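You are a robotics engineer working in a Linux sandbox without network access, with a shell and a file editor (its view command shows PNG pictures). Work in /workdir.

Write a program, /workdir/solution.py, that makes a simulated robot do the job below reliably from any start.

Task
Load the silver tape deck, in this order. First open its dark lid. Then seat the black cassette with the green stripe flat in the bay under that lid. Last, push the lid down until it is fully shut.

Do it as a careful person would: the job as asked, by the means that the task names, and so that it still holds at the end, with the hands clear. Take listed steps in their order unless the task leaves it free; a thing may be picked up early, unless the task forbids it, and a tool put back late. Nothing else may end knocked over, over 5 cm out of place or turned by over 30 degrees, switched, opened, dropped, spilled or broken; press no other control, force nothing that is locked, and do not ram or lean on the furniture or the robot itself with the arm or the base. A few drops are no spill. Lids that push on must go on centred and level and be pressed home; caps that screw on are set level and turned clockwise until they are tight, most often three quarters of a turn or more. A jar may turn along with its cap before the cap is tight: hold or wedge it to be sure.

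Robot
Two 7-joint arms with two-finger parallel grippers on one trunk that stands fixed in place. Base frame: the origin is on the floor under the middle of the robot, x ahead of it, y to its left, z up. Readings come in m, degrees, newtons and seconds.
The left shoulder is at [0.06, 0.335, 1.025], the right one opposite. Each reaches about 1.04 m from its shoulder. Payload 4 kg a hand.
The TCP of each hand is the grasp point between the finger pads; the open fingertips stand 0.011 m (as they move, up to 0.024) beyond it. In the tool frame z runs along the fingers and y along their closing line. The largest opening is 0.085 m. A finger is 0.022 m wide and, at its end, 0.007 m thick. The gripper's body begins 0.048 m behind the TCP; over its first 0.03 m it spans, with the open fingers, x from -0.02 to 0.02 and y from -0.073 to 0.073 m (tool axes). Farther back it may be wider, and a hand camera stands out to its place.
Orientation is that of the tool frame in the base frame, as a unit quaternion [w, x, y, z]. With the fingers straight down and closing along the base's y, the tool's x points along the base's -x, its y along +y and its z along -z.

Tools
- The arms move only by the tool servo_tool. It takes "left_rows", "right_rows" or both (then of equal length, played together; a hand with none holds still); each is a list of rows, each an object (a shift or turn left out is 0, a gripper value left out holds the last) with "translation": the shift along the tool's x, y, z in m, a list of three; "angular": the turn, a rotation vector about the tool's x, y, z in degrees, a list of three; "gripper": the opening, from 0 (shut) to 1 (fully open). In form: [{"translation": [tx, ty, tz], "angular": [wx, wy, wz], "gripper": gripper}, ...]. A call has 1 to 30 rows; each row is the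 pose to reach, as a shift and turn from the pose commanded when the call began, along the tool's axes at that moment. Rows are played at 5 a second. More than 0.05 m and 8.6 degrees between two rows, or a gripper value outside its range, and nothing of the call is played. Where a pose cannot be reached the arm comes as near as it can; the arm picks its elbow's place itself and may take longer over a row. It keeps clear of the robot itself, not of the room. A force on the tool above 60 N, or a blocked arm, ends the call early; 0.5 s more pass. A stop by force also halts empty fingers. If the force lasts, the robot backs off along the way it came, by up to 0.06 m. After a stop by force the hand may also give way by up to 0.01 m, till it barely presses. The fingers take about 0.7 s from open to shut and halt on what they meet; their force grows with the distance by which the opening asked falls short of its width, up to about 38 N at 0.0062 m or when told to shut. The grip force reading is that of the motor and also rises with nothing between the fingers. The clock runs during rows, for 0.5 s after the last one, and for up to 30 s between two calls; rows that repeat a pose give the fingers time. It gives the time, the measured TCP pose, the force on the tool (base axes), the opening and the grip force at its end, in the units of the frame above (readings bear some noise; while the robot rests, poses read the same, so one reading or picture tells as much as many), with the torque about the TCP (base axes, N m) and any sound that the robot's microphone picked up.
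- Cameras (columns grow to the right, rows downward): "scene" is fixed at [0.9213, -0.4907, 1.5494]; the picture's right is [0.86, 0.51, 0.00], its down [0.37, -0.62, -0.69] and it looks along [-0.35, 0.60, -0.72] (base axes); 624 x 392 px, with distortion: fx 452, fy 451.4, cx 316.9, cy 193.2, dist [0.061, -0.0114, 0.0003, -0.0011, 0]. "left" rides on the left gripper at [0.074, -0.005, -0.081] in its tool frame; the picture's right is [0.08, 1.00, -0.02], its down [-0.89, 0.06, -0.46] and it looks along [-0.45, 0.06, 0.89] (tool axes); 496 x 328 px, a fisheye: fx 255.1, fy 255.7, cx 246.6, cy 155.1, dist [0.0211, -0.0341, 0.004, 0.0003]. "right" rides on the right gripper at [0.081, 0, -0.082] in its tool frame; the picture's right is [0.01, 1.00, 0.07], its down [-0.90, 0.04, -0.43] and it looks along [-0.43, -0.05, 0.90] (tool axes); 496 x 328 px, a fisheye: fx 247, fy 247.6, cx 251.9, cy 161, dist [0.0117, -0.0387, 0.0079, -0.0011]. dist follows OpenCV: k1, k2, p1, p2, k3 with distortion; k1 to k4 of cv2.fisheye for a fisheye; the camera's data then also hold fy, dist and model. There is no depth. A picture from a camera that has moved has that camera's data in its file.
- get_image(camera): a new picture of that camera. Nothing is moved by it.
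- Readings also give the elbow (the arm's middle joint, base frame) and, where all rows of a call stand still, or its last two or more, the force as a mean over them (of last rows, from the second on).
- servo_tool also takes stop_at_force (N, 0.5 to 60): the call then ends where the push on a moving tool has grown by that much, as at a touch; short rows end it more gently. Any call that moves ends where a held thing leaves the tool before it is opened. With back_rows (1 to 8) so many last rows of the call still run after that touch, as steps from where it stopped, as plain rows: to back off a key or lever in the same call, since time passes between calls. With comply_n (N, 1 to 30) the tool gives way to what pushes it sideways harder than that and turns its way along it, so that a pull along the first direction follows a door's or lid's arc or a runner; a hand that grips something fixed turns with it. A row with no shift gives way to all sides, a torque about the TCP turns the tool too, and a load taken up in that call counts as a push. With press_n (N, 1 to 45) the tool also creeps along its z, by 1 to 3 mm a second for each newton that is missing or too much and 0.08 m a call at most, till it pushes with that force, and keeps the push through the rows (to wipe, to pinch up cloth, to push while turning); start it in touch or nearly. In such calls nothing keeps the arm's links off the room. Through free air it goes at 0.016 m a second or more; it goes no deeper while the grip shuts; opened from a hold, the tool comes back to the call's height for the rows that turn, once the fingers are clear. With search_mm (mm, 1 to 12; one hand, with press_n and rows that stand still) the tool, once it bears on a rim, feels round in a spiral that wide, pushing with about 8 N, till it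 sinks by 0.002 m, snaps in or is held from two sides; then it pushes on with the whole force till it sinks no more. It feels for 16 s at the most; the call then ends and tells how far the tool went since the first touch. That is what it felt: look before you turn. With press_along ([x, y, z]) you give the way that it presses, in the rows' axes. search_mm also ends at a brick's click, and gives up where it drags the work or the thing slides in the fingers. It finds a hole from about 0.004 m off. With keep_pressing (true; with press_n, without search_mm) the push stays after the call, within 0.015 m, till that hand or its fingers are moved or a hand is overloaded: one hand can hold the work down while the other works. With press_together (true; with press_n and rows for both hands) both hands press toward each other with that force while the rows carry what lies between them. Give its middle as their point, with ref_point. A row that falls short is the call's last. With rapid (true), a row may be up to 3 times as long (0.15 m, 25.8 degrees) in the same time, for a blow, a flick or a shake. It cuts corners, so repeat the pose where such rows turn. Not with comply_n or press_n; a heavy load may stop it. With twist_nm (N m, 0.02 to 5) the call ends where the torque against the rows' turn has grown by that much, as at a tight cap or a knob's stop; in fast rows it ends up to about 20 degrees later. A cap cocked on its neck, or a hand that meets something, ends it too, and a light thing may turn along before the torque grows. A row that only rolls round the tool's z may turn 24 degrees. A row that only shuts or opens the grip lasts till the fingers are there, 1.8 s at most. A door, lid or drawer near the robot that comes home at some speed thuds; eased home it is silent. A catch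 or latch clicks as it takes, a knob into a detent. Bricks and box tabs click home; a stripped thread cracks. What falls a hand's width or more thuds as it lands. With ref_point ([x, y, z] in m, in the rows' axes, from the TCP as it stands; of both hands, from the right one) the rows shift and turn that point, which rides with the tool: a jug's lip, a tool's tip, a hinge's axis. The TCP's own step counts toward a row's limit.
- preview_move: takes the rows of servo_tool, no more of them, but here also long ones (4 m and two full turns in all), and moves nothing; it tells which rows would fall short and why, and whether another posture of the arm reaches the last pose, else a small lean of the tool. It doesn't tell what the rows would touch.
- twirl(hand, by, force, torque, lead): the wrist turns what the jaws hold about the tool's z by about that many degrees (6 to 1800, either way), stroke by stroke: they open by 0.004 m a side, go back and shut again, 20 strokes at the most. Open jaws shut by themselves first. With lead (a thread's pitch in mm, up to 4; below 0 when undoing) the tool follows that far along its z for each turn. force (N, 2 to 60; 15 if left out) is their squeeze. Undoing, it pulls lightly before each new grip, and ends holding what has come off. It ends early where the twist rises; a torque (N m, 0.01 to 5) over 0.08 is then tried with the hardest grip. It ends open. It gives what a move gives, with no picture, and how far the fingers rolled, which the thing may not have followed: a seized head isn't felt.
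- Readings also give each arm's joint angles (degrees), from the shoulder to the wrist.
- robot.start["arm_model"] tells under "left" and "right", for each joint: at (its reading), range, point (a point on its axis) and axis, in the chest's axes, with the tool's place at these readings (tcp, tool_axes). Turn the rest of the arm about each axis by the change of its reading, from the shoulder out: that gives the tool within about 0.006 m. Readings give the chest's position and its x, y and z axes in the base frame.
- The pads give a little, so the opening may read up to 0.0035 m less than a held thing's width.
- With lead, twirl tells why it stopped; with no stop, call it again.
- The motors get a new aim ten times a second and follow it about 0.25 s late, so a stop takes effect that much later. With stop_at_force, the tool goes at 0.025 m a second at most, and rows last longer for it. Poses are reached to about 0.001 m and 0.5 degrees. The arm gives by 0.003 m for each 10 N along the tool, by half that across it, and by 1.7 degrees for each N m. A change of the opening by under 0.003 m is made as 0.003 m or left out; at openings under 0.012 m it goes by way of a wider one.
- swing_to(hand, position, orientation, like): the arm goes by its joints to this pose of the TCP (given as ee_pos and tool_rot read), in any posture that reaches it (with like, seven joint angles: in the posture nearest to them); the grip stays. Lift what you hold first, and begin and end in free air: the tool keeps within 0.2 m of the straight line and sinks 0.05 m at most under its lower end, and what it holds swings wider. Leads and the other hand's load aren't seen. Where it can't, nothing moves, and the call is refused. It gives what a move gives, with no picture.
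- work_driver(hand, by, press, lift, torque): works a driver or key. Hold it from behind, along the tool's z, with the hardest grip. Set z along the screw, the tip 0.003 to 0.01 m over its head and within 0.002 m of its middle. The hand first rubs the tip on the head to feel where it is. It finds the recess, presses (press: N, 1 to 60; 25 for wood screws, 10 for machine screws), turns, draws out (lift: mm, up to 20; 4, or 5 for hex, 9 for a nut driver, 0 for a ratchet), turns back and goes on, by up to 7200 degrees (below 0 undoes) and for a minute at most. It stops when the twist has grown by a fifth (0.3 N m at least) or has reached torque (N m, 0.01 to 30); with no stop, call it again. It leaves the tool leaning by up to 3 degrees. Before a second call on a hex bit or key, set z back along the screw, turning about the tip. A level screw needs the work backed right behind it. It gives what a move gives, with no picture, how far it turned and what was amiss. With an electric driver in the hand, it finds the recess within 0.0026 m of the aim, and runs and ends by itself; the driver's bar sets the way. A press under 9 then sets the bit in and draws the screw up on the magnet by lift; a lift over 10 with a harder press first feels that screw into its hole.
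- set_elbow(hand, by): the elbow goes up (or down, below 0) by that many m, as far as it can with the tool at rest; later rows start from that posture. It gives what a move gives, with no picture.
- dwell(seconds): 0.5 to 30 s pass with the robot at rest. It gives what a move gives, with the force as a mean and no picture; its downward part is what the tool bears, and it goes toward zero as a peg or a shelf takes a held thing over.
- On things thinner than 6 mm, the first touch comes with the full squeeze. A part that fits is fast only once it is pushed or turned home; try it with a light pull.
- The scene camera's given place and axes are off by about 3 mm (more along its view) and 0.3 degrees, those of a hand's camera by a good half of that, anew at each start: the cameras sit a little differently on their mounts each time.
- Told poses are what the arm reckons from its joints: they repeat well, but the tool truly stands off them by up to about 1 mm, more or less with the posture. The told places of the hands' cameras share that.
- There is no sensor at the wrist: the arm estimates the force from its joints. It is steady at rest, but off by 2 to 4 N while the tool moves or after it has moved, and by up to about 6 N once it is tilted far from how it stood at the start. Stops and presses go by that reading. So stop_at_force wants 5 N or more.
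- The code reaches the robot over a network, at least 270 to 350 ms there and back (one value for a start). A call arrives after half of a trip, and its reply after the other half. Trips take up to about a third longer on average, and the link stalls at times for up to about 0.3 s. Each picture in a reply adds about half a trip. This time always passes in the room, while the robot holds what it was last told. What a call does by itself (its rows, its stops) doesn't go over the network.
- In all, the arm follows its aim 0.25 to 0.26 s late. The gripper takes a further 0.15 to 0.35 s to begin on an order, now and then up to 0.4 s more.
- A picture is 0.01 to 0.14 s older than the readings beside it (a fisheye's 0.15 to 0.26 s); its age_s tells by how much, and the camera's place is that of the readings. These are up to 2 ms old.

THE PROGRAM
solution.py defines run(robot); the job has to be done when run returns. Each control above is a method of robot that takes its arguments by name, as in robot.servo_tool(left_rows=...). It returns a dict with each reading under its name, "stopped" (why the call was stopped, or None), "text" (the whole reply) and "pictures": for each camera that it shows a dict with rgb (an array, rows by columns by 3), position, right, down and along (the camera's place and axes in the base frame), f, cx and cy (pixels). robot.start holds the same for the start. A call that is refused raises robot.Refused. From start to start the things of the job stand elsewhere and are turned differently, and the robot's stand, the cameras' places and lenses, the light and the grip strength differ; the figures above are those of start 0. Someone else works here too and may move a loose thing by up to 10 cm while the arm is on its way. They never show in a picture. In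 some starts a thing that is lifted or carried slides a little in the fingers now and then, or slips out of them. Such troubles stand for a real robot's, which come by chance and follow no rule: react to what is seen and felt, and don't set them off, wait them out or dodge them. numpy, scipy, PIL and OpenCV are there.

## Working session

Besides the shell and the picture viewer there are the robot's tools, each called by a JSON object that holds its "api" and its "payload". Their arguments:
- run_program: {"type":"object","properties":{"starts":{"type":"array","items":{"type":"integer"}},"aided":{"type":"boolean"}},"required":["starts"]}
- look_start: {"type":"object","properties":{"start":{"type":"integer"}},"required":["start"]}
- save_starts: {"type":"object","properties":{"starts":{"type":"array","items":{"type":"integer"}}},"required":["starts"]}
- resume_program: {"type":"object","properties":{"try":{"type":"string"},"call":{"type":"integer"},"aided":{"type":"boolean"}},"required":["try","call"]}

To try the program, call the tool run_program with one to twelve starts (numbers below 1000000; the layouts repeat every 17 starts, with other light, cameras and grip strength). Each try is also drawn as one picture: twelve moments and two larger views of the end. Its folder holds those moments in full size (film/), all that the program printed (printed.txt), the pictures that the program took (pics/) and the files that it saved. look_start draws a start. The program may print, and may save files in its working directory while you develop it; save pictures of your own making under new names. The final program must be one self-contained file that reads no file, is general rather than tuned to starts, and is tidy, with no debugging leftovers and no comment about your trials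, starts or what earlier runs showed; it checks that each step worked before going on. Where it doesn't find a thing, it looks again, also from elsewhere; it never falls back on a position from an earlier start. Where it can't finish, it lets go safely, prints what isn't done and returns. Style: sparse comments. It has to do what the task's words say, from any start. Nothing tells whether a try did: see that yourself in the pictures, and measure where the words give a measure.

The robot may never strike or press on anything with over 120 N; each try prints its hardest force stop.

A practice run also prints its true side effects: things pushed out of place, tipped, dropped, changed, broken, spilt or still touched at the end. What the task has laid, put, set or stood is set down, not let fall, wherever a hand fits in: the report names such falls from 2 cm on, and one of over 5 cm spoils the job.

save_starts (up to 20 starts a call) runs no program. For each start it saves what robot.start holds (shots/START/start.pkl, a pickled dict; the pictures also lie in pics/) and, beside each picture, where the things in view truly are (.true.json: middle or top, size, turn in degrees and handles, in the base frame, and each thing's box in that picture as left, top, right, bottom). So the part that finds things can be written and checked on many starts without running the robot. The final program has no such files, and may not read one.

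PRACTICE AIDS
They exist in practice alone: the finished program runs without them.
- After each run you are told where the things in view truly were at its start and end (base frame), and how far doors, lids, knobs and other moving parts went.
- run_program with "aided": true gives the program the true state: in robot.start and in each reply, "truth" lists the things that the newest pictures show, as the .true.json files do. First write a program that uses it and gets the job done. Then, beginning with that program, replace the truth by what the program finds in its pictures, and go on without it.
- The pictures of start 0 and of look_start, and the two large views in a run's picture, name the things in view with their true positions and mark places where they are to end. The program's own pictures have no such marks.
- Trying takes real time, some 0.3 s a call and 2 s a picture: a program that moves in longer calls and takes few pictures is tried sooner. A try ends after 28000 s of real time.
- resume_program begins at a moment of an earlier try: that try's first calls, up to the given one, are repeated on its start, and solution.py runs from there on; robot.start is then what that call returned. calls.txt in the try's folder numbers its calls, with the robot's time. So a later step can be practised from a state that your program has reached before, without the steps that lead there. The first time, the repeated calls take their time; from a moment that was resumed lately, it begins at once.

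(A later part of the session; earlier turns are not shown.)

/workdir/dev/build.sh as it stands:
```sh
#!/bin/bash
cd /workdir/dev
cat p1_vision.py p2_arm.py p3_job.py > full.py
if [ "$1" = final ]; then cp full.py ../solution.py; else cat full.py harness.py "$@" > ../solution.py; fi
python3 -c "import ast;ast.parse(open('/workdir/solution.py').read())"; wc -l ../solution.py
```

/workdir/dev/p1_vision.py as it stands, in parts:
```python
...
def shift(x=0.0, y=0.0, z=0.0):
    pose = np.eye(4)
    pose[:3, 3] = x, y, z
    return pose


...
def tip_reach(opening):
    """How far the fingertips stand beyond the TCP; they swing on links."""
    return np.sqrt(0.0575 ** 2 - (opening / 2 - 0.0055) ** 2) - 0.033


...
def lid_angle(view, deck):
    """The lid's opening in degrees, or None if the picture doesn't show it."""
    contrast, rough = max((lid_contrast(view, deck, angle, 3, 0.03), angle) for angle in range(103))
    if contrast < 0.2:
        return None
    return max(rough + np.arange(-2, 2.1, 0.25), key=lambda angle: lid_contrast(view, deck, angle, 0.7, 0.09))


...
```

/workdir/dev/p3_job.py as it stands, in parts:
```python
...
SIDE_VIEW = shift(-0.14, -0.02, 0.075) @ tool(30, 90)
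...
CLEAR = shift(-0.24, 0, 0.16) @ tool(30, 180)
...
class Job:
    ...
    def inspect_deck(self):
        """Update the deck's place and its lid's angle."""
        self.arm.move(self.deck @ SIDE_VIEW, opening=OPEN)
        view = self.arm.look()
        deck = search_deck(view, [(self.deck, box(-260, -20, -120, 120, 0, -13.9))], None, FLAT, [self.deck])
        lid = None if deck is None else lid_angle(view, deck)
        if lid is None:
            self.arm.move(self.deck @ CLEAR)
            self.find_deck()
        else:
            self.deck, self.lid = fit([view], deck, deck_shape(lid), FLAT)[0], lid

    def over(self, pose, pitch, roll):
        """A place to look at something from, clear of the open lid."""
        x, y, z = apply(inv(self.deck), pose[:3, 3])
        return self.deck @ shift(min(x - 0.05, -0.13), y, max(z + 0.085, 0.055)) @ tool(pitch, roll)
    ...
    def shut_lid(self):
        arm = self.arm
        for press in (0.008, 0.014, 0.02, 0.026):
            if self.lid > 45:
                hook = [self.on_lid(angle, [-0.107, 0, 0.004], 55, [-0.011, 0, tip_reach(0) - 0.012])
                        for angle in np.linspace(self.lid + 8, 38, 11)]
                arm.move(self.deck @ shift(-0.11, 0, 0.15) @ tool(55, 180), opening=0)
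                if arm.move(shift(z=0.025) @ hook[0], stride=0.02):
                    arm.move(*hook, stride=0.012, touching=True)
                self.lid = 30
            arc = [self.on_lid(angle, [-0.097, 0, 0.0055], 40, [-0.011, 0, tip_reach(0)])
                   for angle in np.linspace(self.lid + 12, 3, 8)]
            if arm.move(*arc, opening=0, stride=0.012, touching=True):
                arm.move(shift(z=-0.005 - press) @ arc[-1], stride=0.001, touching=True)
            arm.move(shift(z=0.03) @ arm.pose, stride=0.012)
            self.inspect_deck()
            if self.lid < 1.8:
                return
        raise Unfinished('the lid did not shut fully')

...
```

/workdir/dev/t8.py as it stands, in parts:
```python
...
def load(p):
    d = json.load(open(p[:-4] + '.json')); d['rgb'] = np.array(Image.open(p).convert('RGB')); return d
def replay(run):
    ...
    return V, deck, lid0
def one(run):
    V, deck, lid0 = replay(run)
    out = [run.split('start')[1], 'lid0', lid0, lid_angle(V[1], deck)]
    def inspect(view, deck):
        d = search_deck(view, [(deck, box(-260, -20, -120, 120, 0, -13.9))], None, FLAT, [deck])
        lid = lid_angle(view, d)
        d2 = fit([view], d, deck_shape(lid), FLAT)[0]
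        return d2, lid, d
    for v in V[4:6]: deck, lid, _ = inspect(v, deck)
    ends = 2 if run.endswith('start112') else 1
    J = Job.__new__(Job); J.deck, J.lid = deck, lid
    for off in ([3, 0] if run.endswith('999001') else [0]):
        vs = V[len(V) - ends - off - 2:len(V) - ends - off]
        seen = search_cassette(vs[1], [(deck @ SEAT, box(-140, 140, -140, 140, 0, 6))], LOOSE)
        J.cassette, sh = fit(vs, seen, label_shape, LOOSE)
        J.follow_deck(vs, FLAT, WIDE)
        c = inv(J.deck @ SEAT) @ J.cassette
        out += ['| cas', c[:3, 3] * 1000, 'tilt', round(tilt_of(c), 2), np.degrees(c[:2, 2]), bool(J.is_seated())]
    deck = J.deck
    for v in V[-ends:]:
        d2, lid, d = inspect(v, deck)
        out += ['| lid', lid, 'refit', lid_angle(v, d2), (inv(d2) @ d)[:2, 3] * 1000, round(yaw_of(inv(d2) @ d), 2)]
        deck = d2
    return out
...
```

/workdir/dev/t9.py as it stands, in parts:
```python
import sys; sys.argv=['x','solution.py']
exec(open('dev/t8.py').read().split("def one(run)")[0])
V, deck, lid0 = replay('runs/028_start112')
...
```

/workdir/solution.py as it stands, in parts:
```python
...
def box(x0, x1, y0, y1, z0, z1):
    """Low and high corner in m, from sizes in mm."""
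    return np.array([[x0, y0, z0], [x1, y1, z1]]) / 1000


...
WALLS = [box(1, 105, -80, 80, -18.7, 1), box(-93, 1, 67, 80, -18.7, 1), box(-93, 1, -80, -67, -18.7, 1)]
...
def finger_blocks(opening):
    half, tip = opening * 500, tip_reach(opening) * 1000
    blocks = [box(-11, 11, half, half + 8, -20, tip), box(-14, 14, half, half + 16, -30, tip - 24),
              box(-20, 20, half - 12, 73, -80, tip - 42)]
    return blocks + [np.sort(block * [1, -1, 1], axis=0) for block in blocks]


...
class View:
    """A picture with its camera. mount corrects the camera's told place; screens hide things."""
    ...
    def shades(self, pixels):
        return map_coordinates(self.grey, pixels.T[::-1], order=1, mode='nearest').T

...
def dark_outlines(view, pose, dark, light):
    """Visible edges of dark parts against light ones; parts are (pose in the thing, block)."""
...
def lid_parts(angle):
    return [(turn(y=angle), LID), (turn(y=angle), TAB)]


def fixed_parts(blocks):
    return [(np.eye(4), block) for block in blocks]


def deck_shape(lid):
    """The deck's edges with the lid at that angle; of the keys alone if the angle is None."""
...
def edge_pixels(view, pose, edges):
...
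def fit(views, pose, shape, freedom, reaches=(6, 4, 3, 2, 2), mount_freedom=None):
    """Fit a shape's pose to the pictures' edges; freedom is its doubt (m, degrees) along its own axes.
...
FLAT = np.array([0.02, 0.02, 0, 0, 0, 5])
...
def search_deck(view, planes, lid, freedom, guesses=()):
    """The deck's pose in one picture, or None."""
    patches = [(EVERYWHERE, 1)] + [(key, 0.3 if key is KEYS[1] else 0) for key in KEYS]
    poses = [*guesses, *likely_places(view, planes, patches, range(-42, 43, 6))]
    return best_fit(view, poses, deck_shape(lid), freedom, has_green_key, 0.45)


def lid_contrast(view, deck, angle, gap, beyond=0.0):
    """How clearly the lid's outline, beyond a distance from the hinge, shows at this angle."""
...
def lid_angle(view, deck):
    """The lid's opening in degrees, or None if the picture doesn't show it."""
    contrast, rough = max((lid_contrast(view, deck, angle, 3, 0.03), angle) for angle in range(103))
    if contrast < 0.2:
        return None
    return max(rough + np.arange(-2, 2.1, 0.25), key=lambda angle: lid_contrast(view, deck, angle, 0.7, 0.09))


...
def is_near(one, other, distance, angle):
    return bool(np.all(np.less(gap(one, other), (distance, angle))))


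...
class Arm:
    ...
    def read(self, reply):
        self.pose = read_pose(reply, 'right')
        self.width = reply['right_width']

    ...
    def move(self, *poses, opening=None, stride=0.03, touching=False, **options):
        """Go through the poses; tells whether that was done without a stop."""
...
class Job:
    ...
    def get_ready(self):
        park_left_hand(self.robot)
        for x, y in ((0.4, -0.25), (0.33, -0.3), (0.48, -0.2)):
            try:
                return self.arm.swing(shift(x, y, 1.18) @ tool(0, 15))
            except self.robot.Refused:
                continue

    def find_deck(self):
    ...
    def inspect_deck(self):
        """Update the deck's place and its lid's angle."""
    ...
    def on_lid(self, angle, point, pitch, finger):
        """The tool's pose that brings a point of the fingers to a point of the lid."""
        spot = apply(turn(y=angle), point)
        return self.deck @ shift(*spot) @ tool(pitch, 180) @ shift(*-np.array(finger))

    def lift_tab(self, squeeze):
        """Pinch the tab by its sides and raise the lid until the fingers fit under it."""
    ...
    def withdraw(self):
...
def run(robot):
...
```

View /tmp/lid112.png

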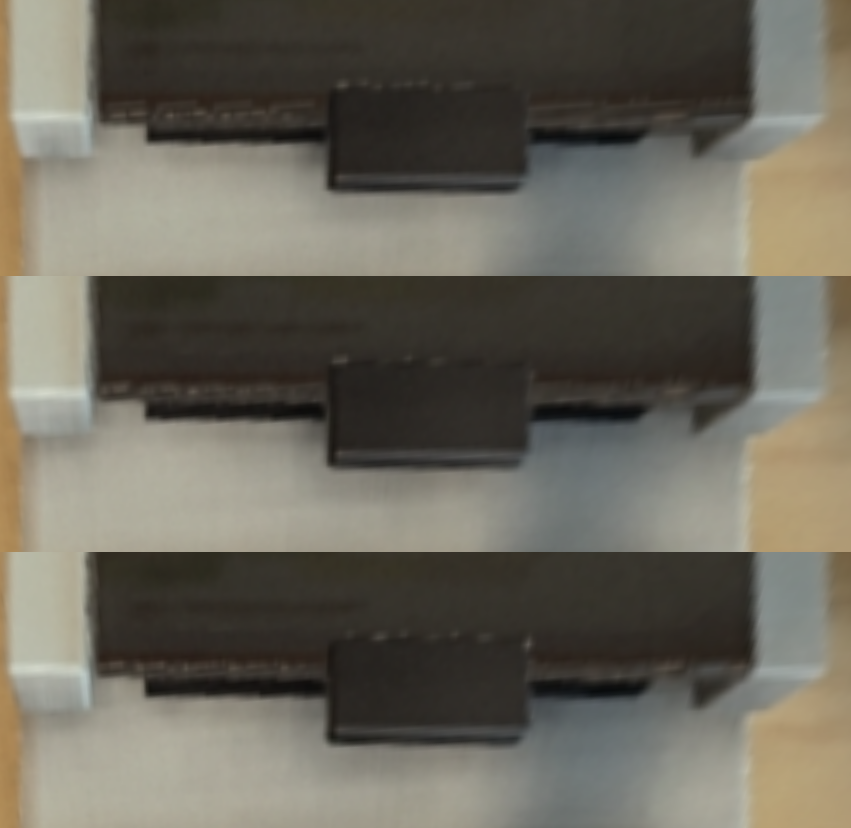

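```bash
cd /workdir; cat > dev/t10.py <<'E'
import sys; sys.argv=['x','solution.py']
exec(open('dev/t8.py').read().split("def one(run)")[0])
def contrast(view, deck, angle, gap, beyond, floor):
    edges = dark_outlines(view, deck, lid_parts(angle), fixed_parts(WALLS))
    edges = edges[np.hypot(edges[:, 0, 0], edges[:, 0, 2]) > beyond]
    if len(edges) < 20: return 0.0
    pixels, _, normal = edge_pixels(view, deck, edges)
    o, i = (np.log(view.shades(pixels + side * gap * normal) + floor) for side in (1, -1))
    return np.tanh(1.5 * (o - i)).sum() / max(len(edges), 60)
A = np.arange(-1, 5.1, 0.25)
VAR = [(0.7, 0.09, 10), (0.7, 0.09, 200), (1.0, 0.09, 200), (0.7, 0.098, 10), (0.7, 0.098, 200)]
def one(run):
    V, deck, lid0 = replay(run)
    out = [run.split('start')[1].rjust(6)]
    ends = 2 if run.endswith('start112') else 1
    for v in [V[1], V[-ends]]:
        d = fit([v], deck, deck_shape(0), FLAT)[0]
        cs = [np.array([contrast(v, d, a, *var) for a in A]) for var in VAR]
        out += ['|'] + [f'{A[c.argmax()]:.2f}/{c[A > 2].max() / c[A < 1.3].max():.2f}' for c in cs]
    for v in V[4:6]:
        d = search_deck(v, [(deck, box(-260, -20, -120, 120, 0, -13.9))], None, FLAT, [deck])
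        rough = max((lid_contrast(v, d, a, 3, 0.03), a) for a in range(103))[1]
        out += ['|'] + [max(rough + np.arange(-2, 2.1, 0.25), key=lambda a: contrast(v, d, a, *var)) for var in VAR]
    return out
runs = sorted(glob.glob('runs/028_*')) + sorted(glob.glob('runs/025_*'))
with Pool(4) as P:
    for o in P.imap(one, runs): print(*o)
E
OMP_NUM_THREADS=1 timeout 550 python3 dev/t10.py
```

```text
   111 | 0.25/0.62 0.00/0.43 -0.25/0.46 0.00/0.33 -0.25/0.22 | 0.50/0.68 0.25/0.52 0.25/0.55 0.00/0.47 -0.25/0.37 | 32.0 32.0 32.0 32.25 32.0 | 99.5 101.0 100.5 98.5 98.5
   112 | 0.25/0.65 0.00/0.46 0.00/0.46 0.00/0.40 -0.25/0.29 | 3.00/1.08 0.00/0.76 0.00/0.80 0.00/0.43 -0.25/0.32 | 31.75 31.75 31.75 32.0 32.0 | 97.75 98.0 98.0 97.25 97.0
   113 | 0.50/0.59 0.25/0.42 0.25/0.44 0.00/0.38 0.00/0.28 | 0.50/0.56 0.25/0.39 0.25/0.40 0.25/0.36 0.00/0.25 | 32.0 32.0 32.0 32.0 32.0 | 103.25 103.25 102.75 103.25 103.0
   114 | 0.50/0.48 0.25/0.34 0.25/0.38 0.25/0.37 0.00/0.26 | 0.75/0.66 0.50/0.47 0.50/0.50 0.00/0.41 0.00/0.30 | 32.0 31.75 31.75 32.25 32.25 | 98.25 98.75 98.5 97.25 97.25
   115 | 0.25/0.42 -0.25/0.26 0.00/0.25 0.00/0.33 -0.25/0.23 | 0.50/0.45 0.00/0.30 0.00/0.26 -0.25/0.37 -0.25/0.25 | 31.25 31.25 31.25 31.75 31.5 | 97.75 98.0 98.0 97.5 97.5
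   116 | 0.00/0.70 0.00/0.47 -0.25/0.50 0.00/0.42 -0.25/0.32 | 0.50/0.47 0.00/0.35 0.00/0.38 0.00/0.43 0.00/0.34 | 32.75 32.5 32.5 32.75 32.75 | 99.5 99.5 99.5 98.5 98.5
   117 | 0.50/0.50 0.25/0.34 0.00/0.37 0.25/0.39 0.00/0.28 | 0.50/0.56 0.25/0.38 0.25/0.42 0.00/0.38 0.00/0.29 | 31.75 31.75 31.75 32.0 32.0 | 97.75 98.0 98.0 96.75 96.75
   118 | 0.25/0.49 0.00/0.33 0.25/0.35 0.25/0.28 0.00/0.21 | 0.50/0.92 0.25/0.66 0.25/0.69 0.25/0.37 0.00/0.28 | 32.5 32.5 32.5 32.75 32.75 | 97.5 97.75 97.75 97.25 97.0
500017 | 0.25/0.53 0.25/0.38 0.00/0.39 0.25/0.35 0.00/0.27 | 0.50/0.66 0.25/0.44 0.25/0.47 0.00/0.39 0.00/0.28 | 31.75 31.75 31.75 32.0 32.0 | 97.5 97.75 97.75 97.25 97.25
  7301 | 0.50/0.47 0.00/0.34 0.25/0.37 0.00/0.38 -0.25/0.27 | 0.50/0.53 0.25/0.36 0.25/0.39 0.00/0.41 -0.25/0.30 | 32.0 32.0 31.75 32.0 32.0 | 103.75 103.25 103.25 103.75 103.5
 88042 | 0.25/0.37 0.00/0.27 0.00/0.28 0.25/0.38 0.00/0.26 | 0.50/0.47 0.25/0.36 0.25/0.37 0.25/0.39 0.00/0.29 | 32.0 32.0 31.75 32.0 32.0 | 98.25 98.25 98.5 98.0 97.75
999001 | 0.00/0.32 0.00/0.24 0.00/0.25 0.00/0.39 0.00/0.28 | 0.25/0.37 0.00/0.31 0.00/0.33 0.00/0.38 -0.25/0.30 | 31.0 31.0 31.0 31.5 31.25 | 97.0 97.5 97.0 96.25 96.25
   102 | 0.25/0.77 0.25/0.55 0.25/0.54 0.25/0.37 0.00/0.28 | 0.25/0.90 0.00/0.61 0.25/0.65 0.00/0.37 -0.25/0.28 | 31.25 31.25 31.25 31.5 31.5 | 97.75 98.25 98.25 97.5 97.5
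   103 | 0.25/0.28 0.25/0.19 0.25/0.21 0.25/0.39 0.00/0.30 | 0.50/0.75 0.25/0.51 0.25/0.56 0.25/0.43 0.00/0.34 | 32.0 32.0 32.0 32.25 32.25 | 98.0 98.25 98.5 98.0 98.0
   104 | 0.00/0.74 0.00/0.51 0.00/0.53 0.00/0.37 -0.25/0.27 | 0.25/0.63 0.00/0.42 0.25/0.46 0.00/0.34 -0.25/0.24 | 31.25 31.25 31.25 31.25 31.25 | 103.0 101.25 102.25 104.0 104.0
   105 | 0.75/0.57 0.25/0.41 0.25/0.45 0.25/0.47 0.00/0.32 | 0.75/0.80 0.25/0.57 0.25/0.62 0.00/0.40 0.00/0.28 | 31.25 31.25 31.25 31.5 31.5 | 97.75 98.0 98.0 96.25 96.25
   106 | 0.50/0.44 0.00/0.33 0.00/0.34 0.00/0.39 0.00/0.28 | 0.50/0.67 0.25/0.47 0.25/0.50 0.00/0.44 -0.25/0.32 | 31.75 31.75 31.75 32.0 32.0 | 97.75 98.0 98.25 97.5 97.25
   107 | 0.50/0.55 0.00/0.37 0.00/0.36 0.25/0.36 -0.25/0.24 | 0.50/0.67 0.25/0.47 0.25/0.51 0.25/0.41 -0.25/0.29 | 31.5 31.25 31.25 31.75 31.75 | 101.25 100.5 100.5 102.25 102.0
   108 | 0.50/0.52 0.00/0.39 0.25/0.44 0.00/0.35 -0.25/0.25 | 0.50/0.70 0.25/0.50 0.25/0.54 0.00/0.35 -0.25/0.24 | 30.5 30.5 30.5 30.75 30.75 | 98.25 98.75 98.75 98.0 98.0
   109 | 0.50/0.59 0.25/0.41 0.25/0.44 0.00/0.43 0.00/0.32 | 0.50/0.56 0.25/0.41 0.25/0.42 0.00/0.46 0.00/0.34 | 32.0 32.0 32.0 32.25 32.25 | 97.75 98.0 98.0 97.5 97.5
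   110 | 0.50/0.54 0.25/0.42 0.25/0.43 0.25/0.42 0.00/0.31 | 0.25/0.78 0.00/0.55 0.00/0.57 0.00/0.36 0.00/0.27 | 31.75 31.75 31.75 32.0 31.75 | 102.25 101.0 101.25 103.5 102.25
```

```bash
cd /workdir; python3 - <<'E'
import glob,pickle,re
n=0
for p in sorted(glob.glob('runs/*/p*.pkl')):
    try: d=pickle.load(open(p,'rb'))
    except Exception: continue
    if not isinstance(d,dict): continue
    for t in d.get('truth') or []:
        if t['name']=='tape deck lid':
            n+=1
            if 0.8<float(t['now'])<22: print(p,t['now'])
            break
print(n)
E
```

```text
954
```

```bash
cd /workdir; cp solution.py dev/v2_final.py
sed -i 's/lid_contrast(view, deck, angle, 0.7, 0.09))/lid_contrast(view, deck, angle, 0.7, 0.098))/' dev/p1_vision.py
grep -n "0.7, 0.098" dev/p1_vision.py
cat > dev/x5.py <<'E'

def experiment(robot):
    job = Job(robot); arm = job.arm
    job.get_ready(); job.find_deck()
    job.lift_tab(0.037); job.inspect_deck()
    for goal in (14, 8, 5.5, 4, 3, 2, 1):
        arc = [job.on_lid(a, [-0.097, 0, 0.0055], 40, [-0.011, 0, tip_reach(0)]) for a in np.linspace(job.lid + 12, goal, 8)]
        arm.move(*arc, opening=0, stride=0.012, touching=True)
        arm.move(shift(z=0.03) @ arm.pose, stride=0.012)
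        job.inspect_deck()
        print('goal', goal, 'read', job.lid, 'true', [t['now'] for t in robot.truth if t['name'] == 'tape deck lid'][:1])
    job.withdraw()
E
dev/build.sh x5.py
```

```text
418:    return max(rough + np.arange(-2, 2.1, 0.25), key=lambda angle: lid_contrast(view, deck, angle, 0.7, 0.098))
1119 ../solution.py
```

{"api": "run_program", "payload": {"starts": [112,118], "aided": true}}

```text
start 112: the program ran to its end; ended at 128 s after 50 calls; force stops 0; side effects: none; picture: runs/029_start112/film.png
truly, at the start (base frame, m): tape deck lid middle [0.841, -0.149, 0.862], turned to -0.0 degrees (shut 0.0, open 100.0); cassette tape middle [0.586, -0.023, 0.805], turned 68.0 degrees; tape deck bay top [0.844, -0.149, 0.843], turned -91.0 degrees; cassette tape middle [0.62, -0.214, 0.805], turned -99.0 degrees; mug middle [0.655, -0.377, 0.847], turned 107.0 degrees; yellow label record middle [0.623, 0.146, 0.8], turned -4.0 degrees
truly, at the end (base frame, m): tape deck lid middle [0.841, -0.149, 0.863], turned to 1.5 degrees (shut 0.0, open 100.0); cassette tape middle [0.586, -0.023, 0.805], turned 68.0 degrees; tape deck bay top [0.844, -0.15, 0.843], turned -91.0 degrees; tape deck fast forward key middle [0.753, -0.165, 0.846], slid to -0.0 (shut 0.0, open 0.003); tape deck play key middle [0.753, -0.129, 0.846], slid to -0.0 (shut 0.0, open 0.003); tape deck stop key middle [0.752, -0.201, 0.846], slid to -0.0 (shut 0.0, open 0.003); tape deck rewind key middle [0.754, -0.093, 0.846], slid to -0.0 (shut 0.0, open 0.003); cassette tape middle [0.62, -0.214, 0.805], turned -99.0 degrees; tape deck middle [0.861, -0.15, 0.829], turned -91.0 degrees; mug middle [0.655, -0.377, 0.847], turned 107.0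 degrees; lid middle [0.854, -0.343, 0.89], turned -58.0 degrees; record player stop key middle [0.755, 0.103, 0.865], slid to -0.0 (shut 0.0, open 0.002); pill bottle middle [0.854, -0.343, 0.847], turned -58.0 degrees; record player start key middle [0.756, 0.153, 0.865], slid to -0.0 (shut 0.0, open 0.002); archive bench slide top drawer middle [0.726, -0.167, 0.673], slid to 0.0 (shut 0.0, open 0.368); slide scanner power switch middle [0.821, -0.419, 0.859], slid to 0.0 (shut 0.0, open 0.014)
truly, parts that move: tape deck lid turns from 0 (shut) to 100 (open) degrees: -0 at the start, -0 to 32.2 on the way, 1.5 at the end; tape deck fast forward key slides from 0 (shut) to 3 (open) mm: -0 at the start, -0 to -0 on the way, -0 at the end; tape deck play key slides from 0 (shut) to 3 (open) mm: -0 at the start, -0 to -0 on the way, -0 at the end; tape deck stop key slides from 0 (shut) to 3 (open) mm: -0 at the start, -0 to -0 on the way, -0 at the end; tape deck rewind key slides from 0 (shut) to 3 (open) mm: -0 at the start, -0 to -0 on the way, -0 at the end; record player stop key slides from 0 (shut) to 2 (open) mm: -0 at the start, -0 to -0 on the way, -0 at the end; archive bench slide top drawer slides from 0 (shut) to 368 (open) mm: 0 at the start, 0 to 0 on the way, 0 at the end; slide scanner power switch slides from 0 (shut) to 14 (open) mm: 0 at the start, 0 to 0 on the way, 0 at the end
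goal 14 read 15.25 true [15.0]
goal 8 read 8.25 true [9.2]
goal 5.5 read 6.5 true [6.4]
goal 4 read 5.25 true [5.1]
goal 3 read 4.25 true [4.1]
goal 2 read 3.0 true [3.0]
goal 1 read 1.5 true [1.5]
lift_tab t 127.4 pics 13

start 118: the program ran to its end; ended at 124 s after 50 calls; force stops 0; side effects: none; picture: runs/029_start118/film.png
truly, at the start (base frame, m): tape deck lid middle [0.867, -0.069, 0.864], turned to -0.0 degrees (shut 0.0, open 100.0); cassette tape middle [0.679, 0.023, 0.807], turned 5.0 degrees; tape deck bay top [0.871, -0.069, 0.845], turned -86.0 degrees; cactus middle [0.68, -0.294, 0.882], turned -138.0 degrees; cassette tape middle [0.653, -0.153, 0.807], turned -94.0 degrees
truly, at the end (base frame, m): tape deck lid middle [0.867, -0.069, 0.865], turned to 1.4 degrees (shut 0.0, open 100.0); cassette tape middle [0.679, 0.023, 0.807], turned 5.0 degrees; tape deck bay top [0.87, -0.069, 0.845], turned -86.0 degrees; tape deck fast forward key middle [0.781, -0.092, 0.848], slid to -0.0 (shut 0.0, open 0.003); tape deck play key middle [0.779, -0.057, 0.848], slid to -0.0 (shut 0.0, open 0.003); tape deck stop key middle [0.783, -0.128, 0.848], slid to -0.0 (shut 0.0, open 0.003); tape deck rewind key middle [0.776, -0.021, 0.848], slid to -0.0 (shut 0.0, open 0.003); cassette tape middle [0.653, -0.153, 0.807], turned -94.0 degrees; cactus middle [0.68, -0.294, 0.882], turned -138.0 degrees; tape deck middle [0.887, -0.068, 0.831], turned -86.0 degrees; record player stop key middle [0.76, 0.175, 0.867], slid to -0.0 (shut 0.0, open 0.002); record player start key middle [0.757, 0.225, 0.867], slid to -0.0 (shut 0.0, open 0.002); archive bench slide top drawer middle [0.755, -0.096, 0.675], slid to 0.0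 (shut 0.0, open 0.368); slide scanner power switch middle [0.871, -0.339, 0.861], slid to 0.0 (shut 0.0, open 0.014); yellow label record middle [0.625, 0.206, 0.802], turned 1.0 degrees; record player tone arm middle [0.918, 0.21, 0.904], turned to -0.0 degrees (shut 0.0, open 4.0)
truly, parts that move: tape deck lid turns from 0 (shut) to 100 (open) degrees: -0 at the start, -0 to 32.9 on the way, 1.4 at the end; tape deck fast forward key slides from 0 (shut) to 3 (open) mm: -0 at the start, -0 to -0 on the way, -0 at the end; tape deck play key slides from 0 (shut) to 3 (open) mm: -0 at the start, -0 to -0 on the way, -0 at the end; tape deck stop key slides from 0 (shut) to 3 (open) mm: -0 at the start, -0 to -0 on the way, -0 at the end; tape deck rewind key slides from 0 (shut) to 3 (open) mm: -0 at the start, -0 to -0 on the way, -0 at the end; record player stop key slides from 0 (shut) to 2 (open) mm: -0 at the start, -0 to -0 on the way, -0 at the end; archive bench slide top drawer slides from 0 (shut) to 368 (open) mm: 0 at the start, 0 to 0 on the way, 0 at the end; record player start key slides from 0 (shut) to 2 (open) mm: -0 at the start, -0 to -0 on the way, -0 at the end
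goal 14 read 15.0 true [14.6]
goal 8 read 8.5 true [8.2]
goal 5.5 read 6.25 true [5.9]
goal 4 read 5.25 true [4.7]
goal 3 read 4.0 true [3.8]
goal 2 read 3.25 true [2.8]
goal 1 read 1.75 true [1.4]
lift_tab t 123.7 pics 13
```

```bash
cd /workdir; sed -i 's/if self.lid < 1.8:/if self.lid < 0.9:/' dev/p3_job.py; dev/build.sh final; diff dev/v2_final.py solution.py
OMP_NUM_THREADS=1 timeout 550 python3 dev/t8.py solution.py 'runs/028_*' 'runs/025_*' | sed -E 's/\| cas[^|]*//g; s/\[[^]]*\] -?[0-9.]+//g'
```

```text
1032 ../solution.py
418c418
<     return max(rough + np.arange(-2, 2.1, 0.25), key=lambda angle: lid_contrast(view, deck, angle, 0.7, 0.09))
---
>     return max(rough + np.arange(-2, 2.1, 0.25), key=lambda angle: lid_contrast(view, deck, angle, 0.7, 0.098))
792c792
<             if self.lid < 1.8:
---
>             if self.lid < 0.9:
111 lid0 0.25 0.0 | lid 0.0 refit 0.0 
112 lid0 0.0 0.0 | lid 0.0 refit 0.0  | lid 0.0 refit 0.0 
113 lid0 0.0 0.0 | lid -1.0 refit 0.25 
114 lid0 0.0 0.0 | lid -1.0 refit 0.0 
115 lid0 0.0 0.0 | lid -1.75 refit 0.0 
116 lid0 0.25 0.25 | lid 0.25 refit 0.0 
117 lid0 0.0 0.25 | lid 0.0 refit 0.0 
118 lid0 0.0 0.25 | lid 0.25 refit 0.25 
500017 lid0 0.0 0.25 | lid 0.0 refit 0.0 
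7301 lid0 0.0 0.25 | lid 0.0 refit 0.0 
88042 lid0 0.25 0.25 | lid 0.25 refit 0.25 
999001 lid0 0.0 0.0 | lid 0.0 refit 0.0 
102 lid0 0.0 0.25 | lid 0.0 refit 0.0 
103 lid0 0.0 0.0 | lid 0.25 refit 0.25 
104 lid0 0.0 0.0 | lid 0.0 refit 0.0 
105 lid0 0.0 0.25 | lid 0.25 refit 0.0 
106 lid0 0.25 0.25 | lid 0.0 refit 0.0 
107 lid0 0.25 0.25 | lid 0.0 refit 0.25 
108 lid0 0.25 0.25 | lid -1.0 refit 0.0 
109 lid0 0.25 0.25 | lid 0.0 refit 0.0 
110 lid0 0.0 0.25 | lid -1.0 refit 0.0 
```

```bash
cd /workdir; python3 - <<'E'
p='dev/p3_job.py'; s=open(p).read()
old="""        lid = None if deck is None else lid_angle(view, deck)
        if lid is None:
            self.arm.move(self.deck @ CLEAR)
            self.find_deck()
        else:
            self.deck, self.lid = fit([view], deck, deck_shape(lid), FLAT)[0], lid
"""
new="""        lid = None if deck is None else lid_angle(view, deck)
        if lid is not None:
            deck, _ = fit([view], deck, deck_shape(lid), FLAT)
            lid = lid_angle(view, deck)
        if lid is None:
            self.arm.move(self.deck @ CLEAR)
            self.find_deck()
        else:
            self.deck, self.lid = deck, lid
"""
assert old in s; open(p,'w').write(s.replace(old,new))
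E
dev/build.sh final
cat > dev/t11.py <<'E'
import sys; sys.argv=['x','solution.py']
exec(open('dev/t8.py').read().split("def one(run)")[0])
import pickle, types
def one(p):
    d = pickle.load(open(p, 'rb'))
    if d.get('deck') is None or 'right' not in d['pictures'] or not is_near(d['pose'], d['deck'] @ SIDE_VIEW, 0.003, 2): return None
    true = [t['now'] for t in d['truth'] or [] if t['name'] == 'tape deck lid']
    if not true: return None
    J = Job.__new__(Job); J.deck, J.lid = d['deck'], None
    J.arm = types.SimpleNamespace(move=lambda *a, **k: True, look=lambda: View(d['pictures']['right'], d['mount'], [(d['pose'], b) for b in finger_blocks(d['width'])]))
    J.find_deck = lambda: None
    J.inspect_deck()
    return true[0], np.nan if J.lid is None else J.lid
with Pool(4) as P: R = np.array([r for r in P.map(one, sorted(glob.glob('runs/0[12]*/p[0-9]*.pkl'))) if r])
print(len(R), 'none', np.isnan(R[:, 1]).sum())
np.set_printoptions(precision=2)
for lo, hi in ((-1, .5), (.5, 2), (2, 20), (20, 60), (60, 110)):
    r = R[(R[:, 0] >= lo) & (R[:, 0] < hi)]
    print(lo, hi, len(r), 'read', np.nanmin(r[:, 1]), np.nanmax(r[:, 1]), 'err', np.nanmin(r[:, 1] - r[:, 0]).round(2), np.nanmax(r[:, 1] - r[:, 0]).round(2))
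E
OMP_NUM_THREADS=1 timeout 560 python3 dev/t11.py
```

```text
1035 ../solution.py
100 none 0
-1 0.5 24 read 0.0 0.25 err 0.0 0.25
0.5 2 2 read 1.5 1.5 err 0.0 0.1
2 20 12 read 3.0 15.25 err -0.95 0.45
20 60 32 read 31.25 33.0 err -0.2 0.35
60 110 30 read 96.0 98.5 err -0.45 1.1
```

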